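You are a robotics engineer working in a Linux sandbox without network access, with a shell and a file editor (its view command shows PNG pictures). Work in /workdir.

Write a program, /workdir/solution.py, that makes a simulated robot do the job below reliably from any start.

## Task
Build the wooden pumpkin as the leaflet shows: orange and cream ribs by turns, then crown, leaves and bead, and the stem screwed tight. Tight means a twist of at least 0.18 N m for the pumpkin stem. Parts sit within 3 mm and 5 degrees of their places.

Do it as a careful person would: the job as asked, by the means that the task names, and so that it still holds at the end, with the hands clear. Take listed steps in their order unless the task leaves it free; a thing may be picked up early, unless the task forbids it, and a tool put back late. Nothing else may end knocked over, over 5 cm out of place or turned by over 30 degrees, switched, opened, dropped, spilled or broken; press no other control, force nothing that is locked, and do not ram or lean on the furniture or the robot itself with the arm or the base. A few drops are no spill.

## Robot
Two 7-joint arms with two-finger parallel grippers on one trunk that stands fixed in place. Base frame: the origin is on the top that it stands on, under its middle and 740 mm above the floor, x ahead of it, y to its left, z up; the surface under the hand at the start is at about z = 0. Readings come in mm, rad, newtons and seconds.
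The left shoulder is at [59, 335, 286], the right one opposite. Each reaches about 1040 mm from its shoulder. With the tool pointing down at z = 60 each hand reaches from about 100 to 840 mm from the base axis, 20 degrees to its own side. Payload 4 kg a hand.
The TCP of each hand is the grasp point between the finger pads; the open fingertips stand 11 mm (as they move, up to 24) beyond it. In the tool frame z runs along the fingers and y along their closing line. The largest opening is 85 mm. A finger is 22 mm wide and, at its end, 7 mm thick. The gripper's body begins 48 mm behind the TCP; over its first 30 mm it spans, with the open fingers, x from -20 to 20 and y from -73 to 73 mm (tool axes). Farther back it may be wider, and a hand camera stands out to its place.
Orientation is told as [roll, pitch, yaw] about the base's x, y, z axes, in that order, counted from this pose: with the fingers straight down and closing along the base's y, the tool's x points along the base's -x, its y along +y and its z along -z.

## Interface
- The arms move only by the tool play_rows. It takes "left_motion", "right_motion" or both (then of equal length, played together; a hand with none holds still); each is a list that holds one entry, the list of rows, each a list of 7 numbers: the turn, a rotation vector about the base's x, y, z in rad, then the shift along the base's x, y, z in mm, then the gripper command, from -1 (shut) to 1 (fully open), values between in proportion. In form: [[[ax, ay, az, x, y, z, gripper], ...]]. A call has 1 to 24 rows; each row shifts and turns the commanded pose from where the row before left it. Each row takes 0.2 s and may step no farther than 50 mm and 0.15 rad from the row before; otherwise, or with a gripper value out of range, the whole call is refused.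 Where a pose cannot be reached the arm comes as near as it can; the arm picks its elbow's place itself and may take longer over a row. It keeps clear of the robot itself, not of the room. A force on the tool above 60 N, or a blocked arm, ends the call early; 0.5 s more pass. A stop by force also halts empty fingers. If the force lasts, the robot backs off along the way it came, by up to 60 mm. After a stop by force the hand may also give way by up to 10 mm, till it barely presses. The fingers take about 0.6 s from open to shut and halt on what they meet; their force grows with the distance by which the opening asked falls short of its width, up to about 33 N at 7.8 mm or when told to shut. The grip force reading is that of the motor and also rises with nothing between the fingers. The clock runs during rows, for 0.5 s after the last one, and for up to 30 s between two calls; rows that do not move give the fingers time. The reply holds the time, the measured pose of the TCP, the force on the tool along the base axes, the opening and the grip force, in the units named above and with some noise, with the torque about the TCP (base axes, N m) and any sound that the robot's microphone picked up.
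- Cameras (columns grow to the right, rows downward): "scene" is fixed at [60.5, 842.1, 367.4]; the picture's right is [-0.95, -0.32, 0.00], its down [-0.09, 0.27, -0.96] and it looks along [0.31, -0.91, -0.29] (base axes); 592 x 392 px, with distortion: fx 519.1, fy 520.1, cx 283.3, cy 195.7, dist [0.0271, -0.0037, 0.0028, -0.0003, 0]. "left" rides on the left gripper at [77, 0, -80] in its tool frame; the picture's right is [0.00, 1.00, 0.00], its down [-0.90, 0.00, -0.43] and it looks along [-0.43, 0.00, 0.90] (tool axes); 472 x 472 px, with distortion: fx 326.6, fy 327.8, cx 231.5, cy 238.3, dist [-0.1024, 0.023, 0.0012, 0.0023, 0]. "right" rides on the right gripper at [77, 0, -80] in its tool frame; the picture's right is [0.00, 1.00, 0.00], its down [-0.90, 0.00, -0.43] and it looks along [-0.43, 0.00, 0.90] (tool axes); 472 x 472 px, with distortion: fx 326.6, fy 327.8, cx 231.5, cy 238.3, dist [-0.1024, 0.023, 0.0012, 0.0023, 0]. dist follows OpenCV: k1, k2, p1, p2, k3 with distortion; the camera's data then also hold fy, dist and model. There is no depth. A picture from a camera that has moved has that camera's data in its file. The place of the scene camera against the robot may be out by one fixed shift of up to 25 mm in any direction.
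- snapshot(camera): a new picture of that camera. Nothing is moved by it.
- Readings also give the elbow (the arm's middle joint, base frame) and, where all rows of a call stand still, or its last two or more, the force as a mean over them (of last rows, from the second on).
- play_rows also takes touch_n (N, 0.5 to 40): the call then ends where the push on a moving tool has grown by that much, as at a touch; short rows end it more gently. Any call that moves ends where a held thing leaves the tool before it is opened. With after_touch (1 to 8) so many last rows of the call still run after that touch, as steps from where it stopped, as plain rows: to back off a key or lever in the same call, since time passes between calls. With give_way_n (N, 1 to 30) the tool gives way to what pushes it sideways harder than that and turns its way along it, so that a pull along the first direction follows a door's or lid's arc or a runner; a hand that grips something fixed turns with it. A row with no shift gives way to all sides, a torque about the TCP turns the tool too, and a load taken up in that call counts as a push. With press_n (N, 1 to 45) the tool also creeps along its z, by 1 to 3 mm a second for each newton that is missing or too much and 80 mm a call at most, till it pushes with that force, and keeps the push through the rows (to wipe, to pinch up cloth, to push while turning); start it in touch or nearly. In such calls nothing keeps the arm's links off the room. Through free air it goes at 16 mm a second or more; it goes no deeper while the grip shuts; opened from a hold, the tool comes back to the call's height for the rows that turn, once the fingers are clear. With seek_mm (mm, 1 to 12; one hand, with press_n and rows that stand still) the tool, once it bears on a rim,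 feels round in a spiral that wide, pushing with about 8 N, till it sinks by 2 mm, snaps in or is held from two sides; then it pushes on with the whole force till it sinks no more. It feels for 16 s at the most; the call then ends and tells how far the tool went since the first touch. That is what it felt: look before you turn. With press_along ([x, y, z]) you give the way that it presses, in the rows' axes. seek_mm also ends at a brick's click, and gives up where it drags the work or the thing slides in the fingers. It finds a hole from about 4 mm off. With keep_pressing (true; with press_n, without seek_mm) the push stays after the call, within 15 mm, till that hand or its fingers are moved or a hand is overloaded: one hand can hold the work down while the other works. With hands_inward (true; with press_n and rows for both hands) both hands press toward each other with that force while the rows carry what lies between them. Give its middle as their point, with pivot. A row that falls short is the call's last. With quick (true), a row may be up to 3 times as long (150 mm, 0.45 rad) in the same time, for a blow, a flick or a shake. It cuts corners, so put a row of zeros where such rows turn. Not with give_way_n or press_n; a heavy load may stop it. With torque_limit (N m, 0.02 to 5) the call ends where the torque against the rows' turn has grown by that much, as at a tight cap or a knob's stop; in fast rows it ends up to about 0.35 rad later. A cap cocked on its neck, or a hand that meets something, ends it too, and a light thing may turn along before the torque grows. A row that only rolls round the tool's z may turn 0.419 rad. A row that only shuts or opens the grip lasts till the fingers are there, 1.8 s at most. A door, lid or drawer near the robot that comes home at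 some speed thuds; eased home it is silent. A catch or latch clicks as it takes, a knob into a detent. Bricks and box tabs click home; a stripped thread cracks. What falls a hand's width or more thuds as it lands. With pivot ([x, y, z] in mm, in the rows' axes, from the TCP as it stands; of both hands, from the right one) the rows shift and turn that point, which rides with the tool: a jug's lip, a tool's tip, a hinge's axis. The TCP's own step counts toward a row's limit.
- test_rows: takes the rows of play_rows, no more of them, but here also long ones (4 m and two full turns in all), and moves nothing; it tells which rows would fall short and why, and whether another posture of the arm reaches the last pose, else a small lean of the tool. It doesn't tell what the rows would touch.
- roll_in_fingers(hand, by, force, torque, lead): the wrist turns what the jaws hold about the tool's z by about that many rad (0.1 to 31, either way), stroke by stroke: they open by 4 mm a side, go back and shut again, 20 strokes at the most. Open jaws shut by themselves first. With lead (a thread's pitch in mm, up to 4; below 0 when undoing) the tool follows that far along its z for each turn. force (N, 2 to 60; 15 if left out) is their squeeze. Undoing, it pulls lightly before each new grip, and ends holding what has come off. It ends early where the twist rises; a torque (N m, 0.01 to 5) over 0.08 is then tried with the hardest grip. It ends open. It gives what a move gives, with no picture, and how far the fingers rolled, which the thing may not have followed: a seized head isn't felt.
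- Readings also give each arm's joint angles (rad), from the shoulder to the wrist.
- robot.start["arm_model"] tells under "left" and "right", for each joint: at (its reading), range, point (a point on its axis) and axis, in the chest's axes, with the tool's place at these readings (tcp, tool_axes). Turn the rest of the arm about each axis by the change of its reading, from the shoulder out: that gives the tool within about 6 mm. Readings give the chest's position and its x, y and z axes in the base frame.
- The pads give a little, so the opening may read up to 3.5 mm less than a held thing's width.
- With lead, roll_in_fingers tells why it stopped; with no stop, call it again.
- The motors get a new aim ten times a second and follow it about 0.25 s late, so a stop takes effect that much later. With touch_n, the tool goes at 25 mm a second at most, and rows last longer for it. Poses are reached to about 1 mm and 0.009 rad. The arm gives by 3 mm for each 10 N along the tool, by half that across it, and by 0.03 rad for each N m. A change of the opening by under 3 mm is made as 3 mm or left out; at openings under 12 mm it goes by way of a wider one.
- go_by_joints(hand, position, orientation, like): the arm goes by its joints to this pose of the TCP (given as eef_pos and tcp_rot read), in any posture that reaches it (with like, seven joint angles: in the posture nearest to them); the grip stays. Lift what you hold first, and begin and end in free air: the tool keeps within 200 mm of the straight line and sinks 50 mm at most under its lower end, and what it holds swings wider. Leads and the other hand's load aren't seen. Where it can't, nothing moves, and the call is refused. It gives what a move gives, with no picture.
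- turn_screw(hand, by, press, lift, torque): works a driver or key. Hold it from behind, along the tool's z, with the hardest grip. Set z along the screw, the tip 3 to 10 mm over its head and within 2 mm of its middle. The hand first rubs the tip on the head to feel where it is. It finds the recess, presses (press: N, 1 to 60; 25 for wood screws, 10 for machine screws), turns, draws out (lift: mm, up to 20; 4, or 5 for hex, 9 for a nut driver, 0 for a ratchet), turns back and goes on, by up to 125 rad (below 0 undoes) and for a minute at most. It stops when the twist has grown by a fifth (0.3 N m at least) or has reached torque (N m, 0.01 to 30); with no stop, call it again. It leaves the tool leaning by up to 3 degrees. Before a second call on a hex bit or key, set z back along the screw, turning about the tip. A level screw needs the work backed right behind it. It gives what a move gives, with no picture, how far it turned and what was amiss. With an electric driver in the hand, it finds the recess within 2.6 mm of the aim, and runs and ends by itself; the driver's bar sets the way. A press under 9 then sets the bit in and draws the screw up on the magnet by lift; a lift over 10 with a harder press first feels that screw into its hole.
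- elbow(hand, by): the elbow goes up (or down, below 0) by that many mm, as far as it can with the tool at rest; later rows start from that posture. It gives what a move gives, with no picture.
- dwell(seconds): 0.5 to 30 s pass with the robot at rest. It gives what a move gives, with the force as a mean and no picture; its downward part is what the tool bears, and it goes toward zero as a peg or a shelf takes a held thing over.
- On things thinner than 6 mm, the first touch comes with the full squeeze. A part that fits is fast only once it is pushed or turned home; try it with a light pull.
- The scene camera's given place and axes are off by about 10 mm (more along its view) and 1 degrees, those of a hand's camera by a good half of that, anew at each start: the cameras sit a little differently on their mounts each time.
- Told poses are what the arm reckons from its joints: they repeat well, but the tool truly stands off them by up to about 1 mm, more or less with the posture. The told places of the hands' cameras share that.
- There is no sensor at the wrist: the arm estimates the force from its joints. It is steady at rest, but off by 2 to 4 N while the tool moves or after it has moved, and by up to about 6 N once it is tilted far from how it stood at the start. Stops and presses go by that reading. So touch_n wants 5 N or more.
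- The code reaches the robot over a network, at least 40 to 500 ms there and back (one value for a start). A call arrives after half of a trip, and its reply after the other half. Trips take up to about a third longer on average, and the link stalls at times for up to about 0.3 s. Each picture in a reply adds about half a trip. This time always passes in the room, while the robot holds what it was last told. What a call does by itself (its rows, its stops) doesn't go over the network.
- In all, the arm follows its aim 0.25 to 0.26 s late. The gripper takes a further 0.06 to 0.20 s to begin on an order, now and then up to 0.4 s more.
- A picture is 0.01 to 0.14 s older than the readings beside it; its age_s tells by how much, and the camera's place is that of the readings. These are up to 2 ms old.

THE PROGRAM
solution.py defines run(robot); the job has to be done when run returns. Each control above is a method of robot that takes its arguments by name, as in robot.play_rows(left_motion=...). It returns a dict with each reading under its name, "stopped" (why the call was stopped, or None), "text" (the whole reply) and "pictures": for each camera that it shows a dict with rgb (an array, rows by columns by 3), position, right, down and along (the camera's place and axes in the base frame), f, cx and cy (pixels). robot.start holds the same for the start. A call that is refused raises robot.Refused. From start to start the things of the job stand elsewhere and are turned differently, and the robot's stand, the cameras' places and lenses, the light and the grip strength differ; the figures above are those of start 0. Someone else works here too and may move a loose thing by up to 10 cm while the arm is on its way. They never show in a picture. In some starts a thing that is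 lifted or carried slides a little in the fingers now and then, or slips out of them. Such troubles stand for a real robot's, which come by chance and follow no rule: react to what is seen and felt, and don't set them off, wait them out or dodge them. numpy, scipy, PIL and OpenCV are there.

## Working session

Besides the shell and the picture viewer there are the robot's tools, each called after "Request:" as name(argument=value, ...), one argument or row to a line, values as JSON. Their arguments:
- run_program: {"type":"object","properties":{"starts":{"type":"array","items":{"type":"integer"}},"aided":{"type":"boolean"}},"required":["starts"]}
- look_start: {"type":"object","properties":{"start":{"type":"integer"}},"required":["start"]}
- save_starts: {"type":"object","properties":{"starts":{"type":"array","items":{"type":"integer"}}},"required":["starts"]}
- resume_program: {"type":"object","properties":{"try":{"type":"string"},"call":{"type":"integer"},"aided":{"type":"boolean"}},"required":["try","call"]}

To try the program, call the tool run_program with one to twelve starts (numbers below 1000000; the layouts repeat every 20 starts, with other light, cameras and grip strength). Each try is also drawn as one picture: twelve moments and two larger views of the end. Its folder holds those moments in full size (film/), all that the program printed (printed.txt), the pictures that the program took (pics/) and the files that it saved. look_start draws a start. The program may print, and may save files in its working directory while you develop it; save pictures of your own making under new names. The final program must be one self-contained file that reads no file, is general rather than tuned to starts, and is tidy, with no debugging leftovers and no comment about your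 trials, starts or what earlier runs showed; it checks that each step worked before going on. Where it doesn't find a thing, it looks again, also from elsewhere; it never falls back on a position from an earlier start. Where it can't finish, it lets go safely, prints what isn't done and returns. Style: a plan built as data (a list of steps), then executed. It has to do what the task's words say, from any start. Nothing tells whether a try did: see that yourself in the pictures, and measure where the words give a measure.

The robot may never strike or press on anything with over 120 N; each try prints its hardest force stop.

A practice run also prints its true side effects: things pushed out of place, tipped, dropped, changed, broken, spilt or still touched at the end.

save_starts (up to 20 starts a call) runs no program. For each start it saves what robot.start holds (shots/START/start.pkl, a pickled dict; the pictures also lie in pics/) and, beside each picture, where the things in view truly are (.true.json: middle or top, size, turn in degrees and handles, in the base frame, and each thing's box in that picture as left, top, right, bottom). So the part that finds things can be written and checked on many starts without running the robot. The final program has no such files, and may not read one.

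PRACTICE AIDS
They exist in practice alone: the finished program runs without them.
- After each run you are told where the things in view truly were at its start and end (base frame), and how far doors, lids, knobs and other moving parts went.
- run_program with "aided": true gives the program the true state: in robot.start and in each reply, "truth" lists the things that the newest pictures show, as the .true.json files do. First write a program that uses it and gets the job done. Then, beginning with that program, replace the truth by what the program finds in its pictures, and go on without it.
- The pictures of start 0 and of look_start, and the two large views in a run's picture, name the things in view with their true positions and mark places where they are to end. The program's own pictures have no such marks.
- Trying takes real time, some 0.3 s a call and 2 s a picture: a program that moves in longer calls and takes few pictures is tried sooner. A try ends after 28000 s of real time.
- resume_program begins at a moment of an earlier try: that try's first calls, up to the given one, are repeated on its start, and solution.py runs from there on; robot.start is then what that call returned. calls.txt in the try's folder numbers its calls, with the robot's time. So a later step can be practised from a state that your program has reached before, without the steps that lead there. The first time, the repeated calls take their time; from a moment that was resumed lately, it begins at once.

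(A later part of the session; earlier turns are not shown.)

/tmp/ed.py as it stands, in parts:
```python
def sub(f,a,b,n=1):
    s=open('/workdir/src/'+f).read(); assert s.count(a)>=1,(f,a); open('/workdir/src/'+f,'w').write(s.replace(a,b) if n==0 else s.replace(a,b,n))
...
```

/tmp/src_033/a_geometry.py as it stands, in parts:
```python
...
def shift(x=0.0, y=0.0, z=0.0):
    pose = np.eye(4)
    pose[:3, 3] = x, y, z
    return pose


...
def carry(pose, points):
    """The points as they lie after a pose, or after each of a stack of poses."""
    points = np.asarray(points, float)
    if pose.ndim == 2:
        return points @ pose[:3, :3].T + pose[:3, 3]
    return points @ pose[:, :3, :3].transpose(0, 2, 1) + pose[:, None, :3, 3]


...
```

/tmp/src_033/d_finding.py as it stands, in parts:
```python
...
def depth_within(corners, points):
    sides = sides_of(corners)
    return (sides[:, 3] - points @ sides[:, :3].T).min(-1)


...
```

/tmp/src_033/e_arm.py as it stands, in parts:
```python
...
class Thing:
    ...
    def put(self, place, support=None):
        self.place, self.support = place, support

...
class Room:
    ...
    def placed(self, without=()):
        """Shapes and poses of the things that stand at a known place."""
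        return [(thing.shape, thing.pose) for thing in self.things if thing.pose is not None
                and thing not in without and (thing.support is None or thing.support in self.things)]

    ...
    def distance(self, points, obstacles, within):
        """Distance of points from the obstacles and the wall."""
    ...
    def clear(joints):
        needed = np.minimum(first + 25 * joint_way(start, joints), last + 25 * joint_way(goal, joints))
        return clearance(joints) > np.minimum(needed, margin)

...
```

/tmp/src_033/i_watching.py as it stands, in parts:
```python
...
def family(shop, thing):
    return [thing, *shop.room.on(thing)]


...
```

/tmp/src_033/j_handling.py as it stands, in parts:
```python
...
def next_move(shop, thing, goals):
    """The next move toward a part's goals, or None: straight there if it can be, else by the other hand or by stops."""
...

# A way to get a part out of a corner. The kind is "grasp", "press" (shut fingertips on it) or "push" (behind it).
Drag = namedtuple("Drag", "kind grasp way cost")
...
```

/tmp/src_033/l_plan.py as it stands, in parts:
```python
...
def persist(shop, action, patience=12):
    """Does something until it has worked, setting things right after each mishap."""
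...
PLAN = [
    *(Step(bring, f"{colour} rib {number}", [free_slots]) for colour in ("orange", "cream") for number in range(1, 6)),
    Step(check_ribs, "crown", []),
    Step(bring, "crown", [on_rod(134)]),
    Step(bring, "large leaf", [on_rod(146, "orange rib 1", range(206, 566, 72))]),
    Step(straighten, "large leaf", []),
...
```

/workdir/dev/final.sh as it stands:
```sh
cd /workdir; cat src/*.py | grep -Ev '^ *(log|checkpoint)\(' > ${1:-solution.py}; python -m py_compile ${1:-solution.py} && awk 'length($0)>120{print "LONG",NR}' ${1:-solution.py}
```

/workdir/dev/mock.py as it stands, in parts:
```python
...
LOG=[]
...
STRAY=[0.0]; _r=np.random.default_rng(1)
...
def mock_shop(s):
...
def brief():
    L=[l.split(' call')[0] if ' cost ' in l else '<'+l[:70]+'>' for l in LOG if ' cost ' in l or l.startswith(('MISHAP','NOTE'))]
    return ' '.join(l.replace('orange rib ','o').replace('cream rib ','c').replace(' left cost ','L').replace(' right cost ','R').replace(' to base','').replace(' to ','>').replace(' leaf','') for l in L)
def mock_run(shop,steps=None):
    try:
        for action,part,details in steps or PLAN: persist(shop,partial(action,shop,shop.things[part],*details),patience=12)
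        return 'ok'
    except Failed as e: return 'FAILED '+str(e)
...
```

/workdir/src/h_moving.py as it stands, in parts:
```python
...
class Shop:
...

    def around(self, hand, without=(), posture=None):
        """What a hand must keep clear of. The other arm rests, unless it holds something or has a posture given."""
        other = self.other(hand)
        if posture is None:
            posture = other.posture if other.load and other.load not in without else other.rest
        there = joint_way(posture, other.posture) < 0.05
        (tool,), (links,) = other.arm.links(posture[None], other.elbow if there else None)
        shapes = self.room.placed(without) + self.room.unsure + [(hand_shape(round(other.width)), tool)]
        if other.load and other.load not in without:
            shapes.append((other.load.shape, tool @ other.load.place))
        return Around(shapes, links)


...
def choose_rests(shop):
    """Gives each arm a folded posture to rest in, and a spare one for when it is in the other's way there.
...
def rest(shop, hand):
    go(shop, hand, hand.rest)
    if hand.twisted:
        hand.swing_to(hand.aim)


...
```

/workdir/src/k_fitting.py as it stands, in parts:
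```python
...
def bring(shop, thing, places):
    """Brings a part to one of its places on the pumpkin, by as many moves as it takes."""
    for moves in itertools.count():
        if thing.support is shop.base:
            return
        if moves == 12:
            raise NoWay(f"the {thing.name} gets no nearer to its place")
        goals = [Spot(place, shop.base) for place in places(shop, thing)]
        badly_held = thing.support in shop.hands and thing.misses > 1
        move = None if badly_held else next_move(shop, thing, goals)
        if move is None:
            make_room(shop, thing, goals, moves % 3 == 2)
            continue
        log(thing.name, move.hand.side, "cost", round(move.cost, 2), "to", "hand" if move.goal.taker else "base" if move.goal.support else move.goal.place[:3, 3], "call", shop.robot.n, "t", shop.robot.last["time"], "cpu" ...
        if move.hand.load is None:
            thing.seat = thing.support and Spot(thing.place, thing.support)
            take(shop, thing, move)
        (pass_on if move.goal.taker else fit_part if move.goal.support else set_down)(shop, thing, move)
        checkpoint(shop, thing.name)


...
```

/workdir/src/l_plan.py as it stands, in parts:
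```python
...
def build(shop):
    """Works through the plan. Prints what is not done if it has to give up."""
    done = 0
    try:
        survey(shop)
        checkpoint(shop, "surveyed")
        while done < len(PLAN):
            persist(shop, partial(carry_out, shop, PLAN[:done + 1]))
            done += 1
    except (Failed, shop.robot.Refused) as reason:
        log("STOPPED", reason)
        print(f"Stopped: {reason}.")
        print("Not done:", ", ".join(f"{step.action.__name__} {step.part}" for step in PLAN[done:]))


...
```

```bash
cd /workdir; cat src/j_finding_again.py; cat src/e_arm.py
```

```text
# ------------------------------------------------------------------ looking for things

# Where the hands look round from before anything is known: ahead, aside, up, the first yaw and the lean in degrees.
LOOKOUTS = [(350, 170, 440, 20, -8), (330, 80, 470, 50, 8)]
PUMPKIN_RANGE = Shape(Solid(circle(200, 24), [0, 215]))


def look_round(hand, lookout):
    """Pictures all round from high over the bench."""
    (x, y, z, first_yaw, lean), outward, views = lookout, hand.outward, []
    poses = [flat(x, outward * y, outward * radians(yaw), z) @ turn(y=radians(lean)) @ DOWN
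             for yaw in range(first_yaw, 331, 70)]
    for posture in hand.arm.inverse(np.array([*poses, flat(375, outward * 240, outward * np.pi, 430) @ DOWN]))[0]:
        if stopped := hand.follow([hand.posture, posture]):
            raise Failed(stopped)
        if len(views) < len(poses):
            views.append(hand.look())
    return views


def guess_pose(shop, thing, views, allowed=1.0):
    """Where the pictures' colours put a thing that rests on the bench, or None."""
    allowed = np.float32(depth_within(shop.room.bench, GRID) > 12) * allowed
    shape, members = shop.room.whole(thing), family(shop, thing)
    colours = {colour for member in members for colour in member.colours}
    known = shop.room.placed(members) + shop.room.fixed
    score, pose = likely_pose(views, shape, colours, thing.restings, known, allowed)
    log("   guess", thing.name, round(score, 2), carry(pose, shape.middle), round(np.degrees(yaw_of(pose))))
    return pose if score > 0.3 else None


def size_up(shop, views, names):
    """Finds the bench, these big things and the wall behind the leaflet. Tells whether all were found."""
    room, things = shop.room, [shop.things[name] for name in names]
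    room.bench = bench_outline(views)
    for thing in things:
        thing.put(guess_pose(shop, thing, views))
    if any(thing.pose is None for thing in things):
        return False
    room.wall = max(sides_of(room.bench), key=lambda side: side[:3] @ shop.things["leaflet"].pose[:3, 0])
    doubt = 5 if all(hand.calibrated for hand in shop.hands) else 18
    room.wall[3] = max(room.wall[3] - doubt, *(room.wall[:3] @ hand.arm.shoulder + 92 for hand in shop.hands))
    choose_rests(shop)
    return True


def colour_share(view, thing):
    """How much of a thing's middle plane shows its colours."""
    pixels = view.pixels(carry(thing.pose, thing.shape.points))
    return view.sample(colour_votes(view, thing.colours, []), pixels[None])[0, :, 0].mean()


def settle(shop, thing, view, pose):
    """Fits a thing to a close picture from a guess, which may be turned end for end or, for the base, by some slots."""
    before, fits = thing.pose, []
    ways = 10 if thing is shop.base and shop.room.on(thing) else 1 if thing.shape in ROUND else 2
    for way in range(ways):
        thing.put(pivoted(pose, thing.shape.middle, 2 * np.pi * way / ways))
        fit = fit_on_bench(shop, thing, view, 15, SLOT_ANGLE / 2 if thing is shop.base else 0.25)
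        thing.put(fit.pose)
        fits.append((fit.share + 0.2 * sum(colour_share(view, part) for part in shop.room.on(thing)), fit))
    fit = max(fits, key=lambda scored: scored[0])[1]
    log("   settle", thing.name, [(round(a, 2), round(b.share, 2), b.count) for a, b in fits], true_offset(shop, None, fit.pose, thing))
    thing.put(fit.pose if fit.share > 0.6 and seen(fit) else before)
    return thing.place is fit.pose


def least_seen(shop, thing, views, hope):
    """The point of the bench round which most hope is left that the pictures have not ruled out."""
    known = shop.room.placed(family(shop, thing))
    weight = from_above(views, [colour_votes(view, thing.colours, known) for view in views], 0)[1]
    left = hope * np.exp(-weight / 0.5) * (shop.room.distance(GRID + (0, 0, 5), known + shop.room.fixed, 20) > 10)
    return GRID.reshape(-1, 3)[(cv2.GaussianBlur(left, (0, 0), 50 / CELL) * (left > 0.3 * hope)).argmax()]


def hopes(shop, thing):
    """For each cell of the grid, how likely the thing is there: on the bench, and near its last place."""
    hope = 1.0 * (depth_within(shop.room.bench, GRID) > 12)
    return hope if thing.pose is None else hope / (1 + (norm((GRID - thing.middle)[..., :2], axis=-1) / 150) ** 4)


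def search(shop, thing, views=()):
    """Finds a thing on the bench: in the given pictures, else round its last place, else where no picture has shown."""
    views, allowed, hope = list(views), np.ones(GRID.shape[:2], np.float32), hopes(shop, thing)
    for _ in range(16):
        pose = guess_pose(shop, thing, views, allowed) if views else None
        point = least_seen(shop, thing, views, hope) if pose is None else carry(pose, thing.shape.middle)
        distance = 400 if pose is None else 190 + norm(thing.shape.high - thing.shape.middle)
        distance += 140 * bool(shop.room.unsure)
        log("   search", thing.name, "at", point, distance, "call", shop.robot.n)
        with suppress(NoWay):
            views.append(look_at(shop, point, distance, leaning(unlike=views[-1:]), without=family(shop, thing)))
            if pose is not None and settle(shop, thing, views[-1], pose):
                return
        near = norm((GRID - point)[..., :2], axis=-1) < 30
        hope[near] = 0
        allowed[near] *= 1 if pose is None else 0.6
    raise NoWay(f"the {thing.name} is not to be found")


def strays(shop, part, view, close):
    """The votes for a part's colours in a picture, where they don't belong to something else.

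    From afar the drawings on the leaflet could pass for the part; from close by they can't.
    """
    own_colours = {RACK: ["beech"], LEAFLET: ["paper"] if close else COLOURS}
    others = [(own_colours.get(thing.shape, thing.colours), thing.shape, thing.pose)
              for thing in shop.room.things if thing is not part and thing.pose is not None]
    votes = stray_votes(view, part.colours, others + [(COLOURS, *fixed) for fixed in shop.room.fixed])
    return votes * (depth_within(shop.room.bench, view.ground()) > 0)


def coloured_poses(shop, part, views, votes, point, doubted):
    """A score and the poses round a point at which the votes put a part. It is likelier close to something solid."""
    cells = SPACE + point * (1, 1, 0)
    gap = np.abs(np.minimum(cells[..., 2], shop.room.distance(cells, shop.room.placed([part]), 12)))
    field = (filled(views, votes, cells) - gap / 700) * (depth_within(shop.room.bench, cells[:, :, :1]) > 0)
    for spot in doubted:
        field[norm(cells - spot, axis=-1) < 60] *= 0.7
    return loose_poses(field, cells[0, 0, 0], part.shape)


def settle_anyhow(shop, part, views, poses):
    """Fits a part to close pictures from several sides: lying flat if it seems to, else from one of these poses."""
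    others, middle = in_the_way(shop, part), carry(poses[0], part.shape.middle)
    poses = [right_way_up(part, pose) for pose in poses]
    fits = [fit_pose(views, part.shape, pose, (4, 4, 4, 0.1, 0.1, 0.1), others, stages=(4, 3, 2, 1, 0))
            for pose in (*poses, levelled(part, poses[0]))]
    lying = guess_pose(shop, part, views, np.float32(norm((GRID - middle)[..., :2], axis=-1) < 80))
    if lying is not None:
        fit = fit_pose(views, part.shape, lying, (4, 4, 0, 0, 0, 0.1), others, stages=(4, 3, 2, 1, 0))
        fits.append(fit._replace(share=fit.share + 0.06))
    fit = max(fits, key=lambda fit: fit.share * (fit.count >= 50))
    log("   anyhow", part.name, [(round(f.share, 2), f.count) for f in fits], lying is not None, true_offset(shop, None, fit.pose, part))
    if fit.share > 0.72 and fit.count >= 50:
        part.put(fit.pose)
    return part.place is fit.pose


def revealing(part, pose, views):
    """The wish for a slanting view from a new side that shows a part at this pose well: a rib by its face."""
    def cost(cameras):
        edgewise = 1 - np.abs(cameras[:, :3, 2] @ pose[:3, 1]) if part.shape is RIB else 0
        return leaning((-20, 0), views)(cameras) + 5 * edgewise
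    return cost


def two_looks(shop, part, point, distance, lean):
    """Pictures of a point from two sides, as far as they can be had."""
    views = []
    for _ in range(2):
        with suppress(NoWay):
            views.append(look_at(shop, point, distance, leaning(lean, views), without=[part]))
    return views


def found_perched(shop, part, views):
    """Looks for a round part on top of things near its last place. It goes by edges, as their wood may be alike."""
    cells, others, fits = SPACE[15:-15, 15:-15] + part.middle * (1, 1, 0), in_the_way(shop, part), []
    heights = ((shop.room.distance(cells, shop.room.placed([part]), 4) < 2) * cells[..., 2]).max(-1)
    tops = np.dstack([cells[:, :, 0, :2], cv2.dilate(heights, np.ones((5, 5)))])[::5, ::5]
    for top, view in itertools.product(tops[tops[..., 2] > 0], views):
        pose = best_pose(view, part.shape, nearby_poses(shift(*top), part.shape.middle, 16, 0, 8), others)
        fits.append(fit_pose(views, part.shape, pose, (4, 4, 4, 0.1, 0.1, 0), others, stages=(4, 2, 0)))
    fit = max((fit for fit in fits if fit.share > 0.55 and fit.count >= 50), key=lambda fit: fit.count, default=None)
    log("   perched", part.name, len(fits), fit and (round(fit.share, 2), fit.count, true_offset(shop, None, fit.pose, part)))
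    close = fit and two_looks(shop, part, carry(fit.pose, part.shape.middle), 220, (-20, 0))
    return close and settle_anyhow(shop, part, close, [fit.pose])


def search_part(shop, part, views, last):
    """Finds a part that has left its last pose, and so may lie flat, stand on edge or lean on something."""
    votes, close, doubted = [strays(shop, part, view, False) for view in views], [], []
    hope, point = hopes(shop, part), part.middle
    for _ in range(18):
        hope[norm((GRID - point)[..., :2], axis=-1) < 30] = 0
        score, poses = coloured_poses(shop, part, views, votes, point, doubted)
        spotted = score > 0.2
        point = carry(poses[0], part.shape.middle) if spotted else least_seen(shop, part, views, hope)
        near = [view for target, view in close if norm(target - point) < 90]
        log("   search part", part.name, round(score, 2), point, len(near), "call", shop.robot.n)
        if spotted and len(near) >= 2:
            hints = [last, shift(z=7) @ last] * int(norm(carry(last, part.shape.middle) - point) < 90)
            if settle_anyhow(shop, part, near[-3:], poses + hints):
                return
            doubted.append(point)
        distance = 200 + norm(part.shape.high - part.shape.middle) if spotted else 400
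        wish = revealing(part, poses[0], views[-3:]) if spotted else leaning(unlike=views[-1:])
        try:
            views.append(look_at(shop, point, distance, wish, without=[part]))
            votes.append(strays(shop, part, views[-1], spotted))
            close += [(point, views[-1])] if spotted else []
        except NoWay:
            doubted.append(point)
    raise NoWay(f"the {part.name} is not to be found")


def find_again(shop, thing):
    """Finds a thing that has been moved or has slipped from the fingers."""
    if thing is shop.base:
        shop.room.unsure = [(PUMPKIN_RANGE, thing.pose)]
        for hand in shop.hands:
            rest(shop, hand)
    for hand in shop.hands:
        if hand.load is None:
            hand.grip(85)
    if thing.shape in (BASE, RACK):
        search(shop, thing)
        shop.room.unsure = []
        return
    if thing.seat and norm((thing.pose - thing.seat.pose)[:2, 3]) < 40:
        thing.put(thing.seat.place, thing.seat.support)
        view = look_at(shop, thing.middle, 250, leaning((0, 20)), without=[thing])
        measure(shop, thing.support, view)
        if sits(shop, thing, view):
            return
    last, height = thing.pose, thing.middle[2]
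    thing.put(flat(*thing.middle[:2], 0) @ thing.restings[0])
    for part in shop.room.on(shop.base):
        part.doubted |= height > 30 and not thing.doubted
    thing.seat, thing.doubted = None, False
    views = two_looks(shop, thing, thing.middle, 400, (0, 0))
    if not (thing.shape in ROUND and height > 10 and found_perched(shop, thing, views)):
        search_part(shop, thing, views, last)

# ------------------------------------------------------------------ arms, obstacles and free ways

class Arm:
    """The kinematics of one arm. Postures are planned with the elbow straight above the arm's line."""

    def __init__(self, model, chest):
        rest, points, axes = chest.copy(), [], []
        for angle, point, axis in zip(model["at"], np.array(model["point"]), unit(np.array(model["axis"]))):
            points.append(carry(rest, point))
            axes.append(rest[:3, :3] @ axis)
            rest = rest @ shift(*point) @ turn(*(-angle * axis)) @ shift(*-point)
        self.shoulder = np.append(points[0][:2], points[1][2])
        self.lengths = np.diff([points[1][2], points[3][2], points[5][2], carry(rest, model["tcp"])[2]])
        self.signs = np.sign(np.sum(axes, axis=1))
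        self.tool_turn = np.eye(4)
        self.tool_turn[:3, :3] = Rotation.from_matrix(rest[:3, :3] @ np.transpose(model["tool_axes"])).as_matrix()
        self.low, self.high = np.sort(np.array(model["range"]) * self.signs[:, None], axis=1).T
        self.low[3], self.low[5] = 0.3, 0.2

    def forward(self, joints):
        """Tool poses, elbows and wrists for a stack of postures."""
        upper = Rotation.from_euler("ZYZ", joints[:, :3])
        lower = upper * Rotation.from_euler("YZ", joints[:, 3:5])
        hand = lower * Rotation.from_euler("YZ", joints[:, 5:])
        elbow = self.shoulder + upper.apply([0, 0, self.lengths[0]])
        wrist = elbow + lower.apply([0, 0, self.lengths[1]])
        poses = np.tile(np.eye(4), (len(joints), 1, 1))
        poses[:, :3, :3] = hand.as_matrix()
        poses[:, :3, 3] = wrist + hand.apply([0, 0, self.lengths[2]])
        return poses @ self.tool_turn, elbow, wrist

    def inverse(self, poses):
        """Postures for a stack of tool poses, and how many rad each keeps from the joints' ends."""
        upper, lower, hand = self.lengths
        reach = poses[:, :3, 3] - hand * poses[:, :3, 2] - self.shoulder
        cosine = ((reach ** 2).sum(1) - upper ** 2 - lower ** 2) / (2 * upper * lower)
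        bend = np.arccos(np.clip(cosine, -1, 1))
        heading = np.arctan2(reach[:, 1], reach[:, 0])
        lean = (np.arctan2(norm(reach[:, :2], axis=1), reach[:, 2])
                - np.arctan2(lower * np.sin(bend), upper + lower * np.cos(bend)))
        forearm = Rotation.from_euler("ZY", np.column_stack([heading, lean + bend])).as_matrix()
        rest = forearm.transpose(0, 2, 1) @ poses[:, :3, :3] @ self.tool_turn[:3, :3].T
        joints = np.column_stack([heading, lean, 0 * lean, bend, np.arctan2(rest[:, 1, 2], rest[:, 0, 2]),
                                  np.arccos(np.clip(rest[:, 2, 2], -1, 1)), np.arctan2(rest[:, 2, 1], -rest[:, 2, 0])])
        return joints, self.slack(joints)

    def slack(self, joints):
        return (np.minimum(joints - self.low, self.high - joints) - [0.2, 0, 0, 0, 0.3, 0.02, 0.15]).min(-1)

    def links(self, joints, true_elbow=None):
        """Tool poses, and the middles of balls (LINK_RADII) that cover the arm from the shoulder on."""
        poses, elbow, wrist = self.forward(joints)
        elbow = elbow if true_elbow is None else true_elbow[None]
        flange = poses[:, :3, 3] - 200 * poses[:, :3, 2]
        spans = [(self.shoulder, elbow, 8), (elbow, wrist, 6), (wrist, flange, 3)]
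        return poses, np.stack([a + (b - a) * k / n for a, b, n in spans for k in range(1, n + 1)], 1)


LINK_RADII = np.array([52.0] * 7 + [60.0] + [50.0] * 5 + [52.0] + [42.0] * 3)
NO_POINTS = np.zeros((0, 3))

# What is around an arm: shapes with their poses, and the links of the other arm.
Around = namedtuple("Around", "shapes links")


class Thing:
    """Something on the bench. Its place is its pose on its support: the bench (None), a thing or a hand.

    It keeps the grasps that have missed it, and is doubted in its seat when something may have fallen on it.
    """

    def __init__(self, name, shape, colours, grasps=(), restings=(np.eye(4),)):
        self.name, self.shape, self.colours, self.grasps, self.restings = name, shape, colours, grasps, restings
        self.place = self.support = self.seat = None
        self.misses, self.missed, self.doubted = 0, [], False

    def put(self, place, support=None):
        self.place, self.support = place, support

    @property
    def pose(self):
        if self.place is None or self.support is None:
            return self.place
        return None if self.support.pose is None else self.support.pose @ self.place

    @property
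    def middle(self):
        return carry(self.pose, self.shape.middle)


class Room:
    """What the arms must keep clear of."""

    def __init__(self, arms, things):
        self.things = things
        self.fixed = [(TRUNK, np.eye(4))] + [(Shape(Solid(circle(49, 16), [0, arm.shoulder[2] + 50])),
                                              shift(*arm.shoulder[:2])) for arm in arms]
        self.bench, self.wall, self.unsure = None, None, []

    def on(self, support):
        return [thing for thing in self.things if thing.support is support]

    def placed(self, without=()):
        """Shapes and poses of the things that stand at a known place."""
        return [(thing.shape, thing.pose) for thing in self.things if thing.pose is not None
                and thing not in without and (thing.support is None or thing.support in self.things)]

    def whole(self, thing):
        """The shape of a thing together with all that sits on it."""
        if not self.on(thing):
            return thing.shape
        return Shape(*thing.shape.solids,
                     *(solid.moved(part.place) for part in self.on(thing) for solid in part.shape.solids))

    def distance(self, points, obstacles, within):
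        """Distance of points from the obstacles and the wall."""
        result = np.full(points.shape[:-1], 1e3) if self.wall is None else self.wall[3] - points @ self.wall[:3]
        low, high = points.reshape(-1, 3).min(0), points.reshape(-1, 3).max(0)
        for shape, pose in obstacles:
            middle = carry(pose, shape.middle)
            if norm(middle - np.clip(middle, low, high)) < norm(shape.high - shape.middle) + within:
                result = np.minimum(result, shape.distance(pose, points, within))
        return result

    def clearance(self, arm, joints, width, around, load=NO_POINTS):
        """The room round arm, hand and the load's points in each of these postures; big parts must leave more."""
        poses, links = arm.links(joints)
        hand = hand_shape(round(width)).points
        spare = np.append(np.interp(-hand[:, 2], [0, 45, 110], [0, 3, 8]), np.zeros(len(load)))
        points = carry(poses, np.vstack([hand, load]))
        elbow, wrist = links[:, 7] - arm.shoulder, links[:, 13] - arm.shoulder
        stray = np.minimum(0.62 * norm(elbow[:, :2], axis=1), 0.75 * norm(np.cross(elbow, unit(wrist)), axis=1))
        rooms = [points[..., 2] + 8 - 2 * spare,
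                 self.distance(points, around.shapes, 40) - spare,
                 self.distance(points, self.fixed, 40) - 6,
                 norm(points[:, ::5, None] - links[:, None, :6], axis=-1) - LINK_RADII[0] - 5,
                 np.minimum(self.distance(links, around.shapes, 100), links[..., 2]) - LINK_RADII - 12,
                 self.distance(links[:, 3:], self.fixed, 100) - LINK_RADII[3:] - 10,
                 self.distance(links[:, 7], [], 0) - stray - LINK_RADII[7],
                 norm(points[:, ::5, None] - around.links, axis=-1) - LINK_RADII - 22,
                 norm(links[:, :, None] - around.links, axis=-1) - LINK_RADII - LINK_RADII[:, None] - 25]
        return np.min([room.reshape(len(joints), -1).min(1) for room in rooms], 0)


def joint_way(start, end):
    """How far it is between postures, each joint counting by how much it swings the hand."""
    return norm((end - start) * [1.5, 1.5, 1, 1.2, 1, 1, 0.4], axis=-1)


def joint_line(start, end, step=0.06):
    return np.linspace(start, end, 2 + int(joint_way(start, end) / step))


def pose_line(corners, step=12.0):
    """Poses along straight lines through these corner poses."""
    poses = [corners[0]]
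    for start, end in zip(corners, corners[1:]):
        rotation, way = turn_between(start, end), end[:3, 3] - start[:3, 3]
        count = 1 + int(max(norm(way) / step, norm(rotation) / 0.08))
        for part in np.arange(1, count + 1) / count:
            pose = turn(*(part * rotation)) @ start
            pose[:3, 3] = start[:3, 3] + part * way
            poses.append(pose)
    return np.array(poses)


def stopovers(arm, start, goal):
    """Postures that a way may lead through: round both ends, near the line between them and high over it.

    Most are picked by chance, so that a second search may find what the first has missed.
    """
    generator = np.random.default_rng()
    poses, _, wrists = arm.forward(np.array([start, goal]))
    raised = [shift(*(pull * (arm.shoulder - wrist)[:2]), up) @ pose @ shift(z=-back)
              for pose, wrist in zip(poses, wrists) for pull in (0.0, 0.15, -0.15)
              for up, back in ((70, 0), (0, 70), (150, 0), (70, 90), (260, 0))]
    beside = [shift(*way, 35) @ pose for pose in poses for way in circle(55, 6)]
    beside += [shift(*generator.normal((0, 0, 50), 22)) @ pose @ turn(*generator.normal(0, 0.08, 3))
               for pose in poses for _ in range(16)]
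    joints, slack = arm.inverse(np.array(raised + beside))
    chance = generator.uniform(size=(60, 7))
    high = start + (goal - start) * chance[:, :1]
    near = high[::2] + (chance[1::2] - 0.5) * [0.5, 0.5, 0, 0.5, 0.5, 0.5, 0.8]
    high[:, 0] += 1.4 * (chance[:, 1] - 0.5)
    high[:, 1] = chance[:, 2] * 0.9 - 0.3
    high[:, 3] = 1.1 + 0.9 * chance[:, 3] - 0.8 * high[:, 1]
    high[:, 4] *= chance[:, 4]
    high[:, 5] = np.minimum(np.pi - high[:, 1] - high[:, 3], 1.9)
    high[:, 6] = start[6] + (goal - start)[6] * chance[:, 6]
    return np.vstack([joints[slack > 0], near[arm.slack(near) > 0], high[arm.slack(high) > 0]])


def free_way(arm, start, goal, clearance, margin):
    """Corner postures of a clear way between two postures, or None. Near its ends it may have less room."""
    corners = np.vstack([start, goal, stopovers(arm, start, goal)])
    first, last = clearance(corners[:2]) - 1.5

    def clear(joints):
        needed = np.minimum(first + 25 * joint_way(start, joints), last + 25 * joint_way(goal, joints))
        return clearance(joints) > np.minimum(needed, margin)

    @lru_cache(maxsize=None)
    def passable(one, other):
        line = joint_line(corners[one], corners[other])
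        return all(clear(line[k::4]).all() for k in (2, 0, 1, 3) if k < len(line))

    if passable(0, 1):
        return [start, goal]
    corners = corners[clear(corners)]
    lengths = joint_way(corners[:, None], corners) + 0.3
    for _ in range(400):
        before, route = dijkstra(lengths, indices=1, return_predecessors=True)[1], [0]
        if before[0] < 0:
            break
        while route[-1] != 1:
            route.append(before[route[-1]])
        blocked = next((leg for leg in zip(route, route[1:]) if not passable(*leg)), None)
        if blocked is None:
            return list(corners[route])
        lengths[blocked] = lengths[blocked[::-1]] = np.inf
    return None
```

```bash
cd /workdir; cat dev/m7.py
```

```text
__name__='x'; exec(open('/workdir/dev/mock.py').read())
import glob,os
def setup():
    LOG.clear(); shop=mock_shop(3); shop.base.put(flat(141,-134,radians(-55)))
    for h in shop.hands: h.width=16; h.elbow=h.arm.forward(h.rest[None])[1][0]
    for k,a in enumerate((53,-19,-163,-91,125)): t=shop.things[f'orange rib {k+1}']; t.put(turn(z=radians(a+55)),shop.base); t.seat=Spot(t.place,shop.base)
    for t,a in zip([shop.things[f'cream rib {k}'] for k in range(1,5)],(-55,89,17,161)): t.put(turn(z=radians(a+55)),shop.base); t.seat=Spot(t.place,shop.base)
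    return shop,shop.things['cream rib 5']
if len(sys.argv)<2:
  shop,left=setup(); h,o=shop.hands; print(o.elbow,o.rest); e0=o.elbow.copy(); goals=[Spot(p,shop.base) for p in free_slots(shop,left)];here=Spot(left.place,left.support)
  for d in ((0,0,0),(30,20,0),(60,35,0),(100,60,0),(-60,-35,0),(0,50,0)):
    o.elbow=e0+d; print(d,[(round(float(room_at(shop,h,left,g,here)),1),round(float(room_at(shop,h,left,g,goals[0])),1)) for g in left.grasps if g.fits][:10:4],[(m.hand.side,round(m.cost,1)) for m in last_moves(shop,left,goals)])
  S=[]
  for r in sorted(glob.glob('/workdir/runs/030_*'))[:8]:
    sh,_=state_of(os.path.basename(r)); C=pickle.load(open(r+'/calls.pkl','rb'))
    for c in C[100::40]:
        for hh in sh.hands:
            hh.load=None; hh.note({**c[3],'stopped':None})
            if joint_way(hh.posture,hh.rest)<.05: S.append(norm(hh.elbow-hh.arm.forward(hh.posture[None])[1][0]))
  print(len(S),np.quantile(S,[.1,.5,.75,.9,.97,1]))
```

```bash
cd /workdir; export OMP_NUM_THREADS=1; cat > /tmp/e1.py <<'EOF'
exec(open('/workdir/dev/ed.py').read())
sub('h_moving.py','''    def around(self, hand, without=(), posture=None):''','''    def swap_rests(self):
        for hand in self.hands:
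            hand.rest, hand.spare_rest = hand.spare_rest, hand.rest

    def around(self, hand, without=(), posture=None):''')
sub('l_plan.py','''                for hand in shop.hands:
                    hand.rest, hand.spare_rest = hand.spare_rest, hand.rest
''','''                shop.swap_rests()
''')
sub('l_plan.py','''        while done < len(PLAN):
            persist(''','''        while done < len(PLAN):
            choose_rests(shop)
            persist(''')
sub('j_handling.py','''# A way to get a part out of a corner.''','''def any_move(shop, thing, goals):
    """The same; where the resting arm may be what is in the way, with that arm in its spare rest."""
    for _ in range(2):
        if move := next_move(shop, thing, goals):
            return move
        shop.swap_rests()
    return None


# A way to get a part out of a corner.''')
sub('k_fitting.py','move = None if badly_held else next_move(shop, thing, goals)','move = None if badly_held else any_move(shop, thing, goals)')
EOF
python /tmp/e1.py; sed -i 's/for action,part,details in steps or PLAN: persist(/for action,part,details in steps or PLAN: choose_rests(shop); persist(/' dev/mock.py; sh dev/build.sh dev/spy.py; head -20 dev/data.py
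cat > dev/m9.py <<'EOF'
# mock with things moved at random by 50-100 mm (as "someone" does) and stray elbows
__name__='x'; exec(open('/workdir/dev/mock.py').read())
def displace(shop,name,r):
    t=shop.things[name]; p0=t.pose
    for _ in range(200):
        a=r.uniform(0,2*np.pi); d=r.uniform(50,100); p=shift(d*np.cos(a),d*np.sin(a),0)@p0
        pts=carry(p,t.shape.points)
        if shop.room.distance(pts,shop.room.placed(family(shop,t))+shop.room.fixed,30).min()>5 and depth_within(shop.room.bench,pts).min()>10:
            t.put(p); return (p-p0)[:2,3].round()
seed=int(sys.argv[1]); STRAY[0]=45
for s in map(int,sys.argv[2:]):
    r=np.random.default_rng(seed*100+s); LOG.clear(); shop=mock_shop(s); t0=time.time()
    name=r.choice(['base','base','base','crown','bead','stem','large leaf','small leaf'])
    w=displace(shop,name,r); res=mock_run(shop)
    b=brief(); import re
    print(seed,s,name,w,res,round(time.time()-t0),'s |',' '.join(re.findall(r'<[^>]*>',b)) if res=='ok' else b,flush=True)
EOF
(timeout 560 python dev/m9.py 1 0 1 2 3 4 5 6 7 8 9 > /tmp/m9a.txt 2>&1 &) ; timeout 560 python dev/m9.py 1 10 11 12 13 14 15 16 17 18 19 > /tmp/m9b.txt 2>&1; sleep 5; cat /tmp/m9a.txt /tmp/m9b.txt | cut -c1-600
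```

```text
exec(open('/workdir/dev/off.py').read())
RUNS=[f'019_start{s}' for s in (101,104,105,106,109,110,111,112,114,116,118,119)]+['014_start0','014_start2','014_start3','014_start8','015_start7','018_start13','009_start15','011_start17']+[f'020_start{s}' for s in (121,124,126,128,129,130,131,133,137,139)]
TRUTHS=pickle.load(open('/workdir/dev/truths.pkl','rb'))
class FakeRobot:
    Refused=KeyError; n=0; last={'time':0}; truth=[]
    def __init__(s,d): s.start=d
def survey_of(run):
    S=load(run); d=dict(S[0]['read']); d['pictures']={s['cam']:s['pic'] for s in S[:3]}
    shop=Shop(FakeRobot(d))
    P=truth_poses(TRUTHS[int(run.split('start')[1])%20])
    return shop,[view_of(shop,s) for s in S[3:13]],P
def view_of(shop,s):
    h=shop.hands[s['cam']=='right']; h.load,l=None,h.load; h.note({**s['read'],'stopped':None}); h.load=l; shop.robot.truth=s['truth']; return View(s['pic'],h)
_spy=open('/workdir/dev/spy.py').read(); exec(_spy[_spy.index('TRUE_NAMES ='):]); log=print; checkpoint=lambda *a:None
def state_of(run,n=None):
    """shop as at the last checkpoint <= n, and shots by call number"""
    S=load(run); ST=pickle.load(open(f'/workdir/runs/{run}/states.pkl','rb')); k=max(k for k in ST if n is None or k<=n); st=ST[k]
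    d=dict(S[0]['read']); d['pictures']={s['cam']:s['pic'] for s in S[:3]}; shop=Shop(FakeRobot(d)); A=lambda a: None if a is None else np.array(a)
    C=[c for c in pickle.load(open(f'/workdir/runs/{run}/calls.pkl','rb')) if c[0]<=k]
    by={**shop.things, **{h.side: h for h in shop.hands}, None: None}
1 0 large leaf [95. 26.] ok 29 s | 
1 1 base [-57.  69.] ok 17 s | 
1 2 crown [-78. -47.] ok 15 s | 
1 3 bead [ 9. 58.] ok 14 s | 
1 4 stem [-22. -57.] ok 12 s | <NOTE shift base right [42.  0.  0.] call 0>
1 5 base [-70.  -3.] ok 46 s | <NOTE drag small right press 8.3 [-52.5   90.93   0.  ] call 0>
1 6 bead [54. 14.] ok 131 s | <MISHAP NoWay('the right hand has no clear way') call 0> <MISHAP NoWay('the right hand has no clear way') call 0> <NOTE drag large left press 5.98 [-74.25 -74.25   0.  ] call 0>
1 7 base [-74.  10.] ok 42 s | <NOTE shift base right [ 36.37 -21.     0.  ] call 0> <NOTE shift base right [ 40.57 -10.87   0.  ] call 0>
1 8 base [-38. -41.] ok 12 s | 
1 9 bead [-39.  70.] ok 23 s | <NOTE shift base left [36.37 21.    0.  ] call 0>
1 10 bead [-85.  -7.] ok 92 s | <NOTE drag small right press 9.2 [-49.5  49.5   0. ] call 0> <NOTE drag small right press 8.07 [-49.5  49.5   0. ] call 0>
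1 11 crown [37. 66.] ok 16 s | 
1 12 base [ 50. -75.] ok 38 s | <NOTE shift base right [ 0. 42.  0.] call 0>
1 13 base [33. 46.] ok 12 s | 
1 14 base [-23. -77.] ok 11 s | 
1 15 stem [-61. -47.] ok 34 s | 
1 16 base [ 70. -68.] ok 18 s | <NOTE shift base left [ 0. 42.  0.] call 0>
1 17 base [44. 67.] ok 54 s | <NOTE drag bead right press 7.09 [-74.25  74.25   0.  ] call 0>
1 18 crown [ 59. -24.] ok 67 s | <NOTE drag bead left press 6.94 [ 18.12 -67.61   0.  ] call 0>
1 19 crown [-10. -90.] ok 44 s | <NOTE drag large left press 6.7 [-74.25 -74.25   0.  ] call 0> <NOTE drag stem left push 8.1 [35.  0.  0.] call 0>
```

```bash
cd /workdir; export OMP_NUM_THREADS=1; sh dev/final.sh; cp solution.py dev/final_035.py; rm -rf /tmp/src_035; cp -r src /tmp/src_035; grep -n "exec(open" dev/off.py | head; wc -l solution.py; nohup sh -c 'for k in 2 3 4; do timeout 1500 python dev/m9.py $k 0 1 2 3 4 5 6 7 8 9 10 11 12 13 14 15 16 17 18 19; done' > /tmp/m9c.txt 2>&1 &
sleep 20
```

```text
3:exec(open('/workdir/dev/stub.py').read())
2438 solution.py
```

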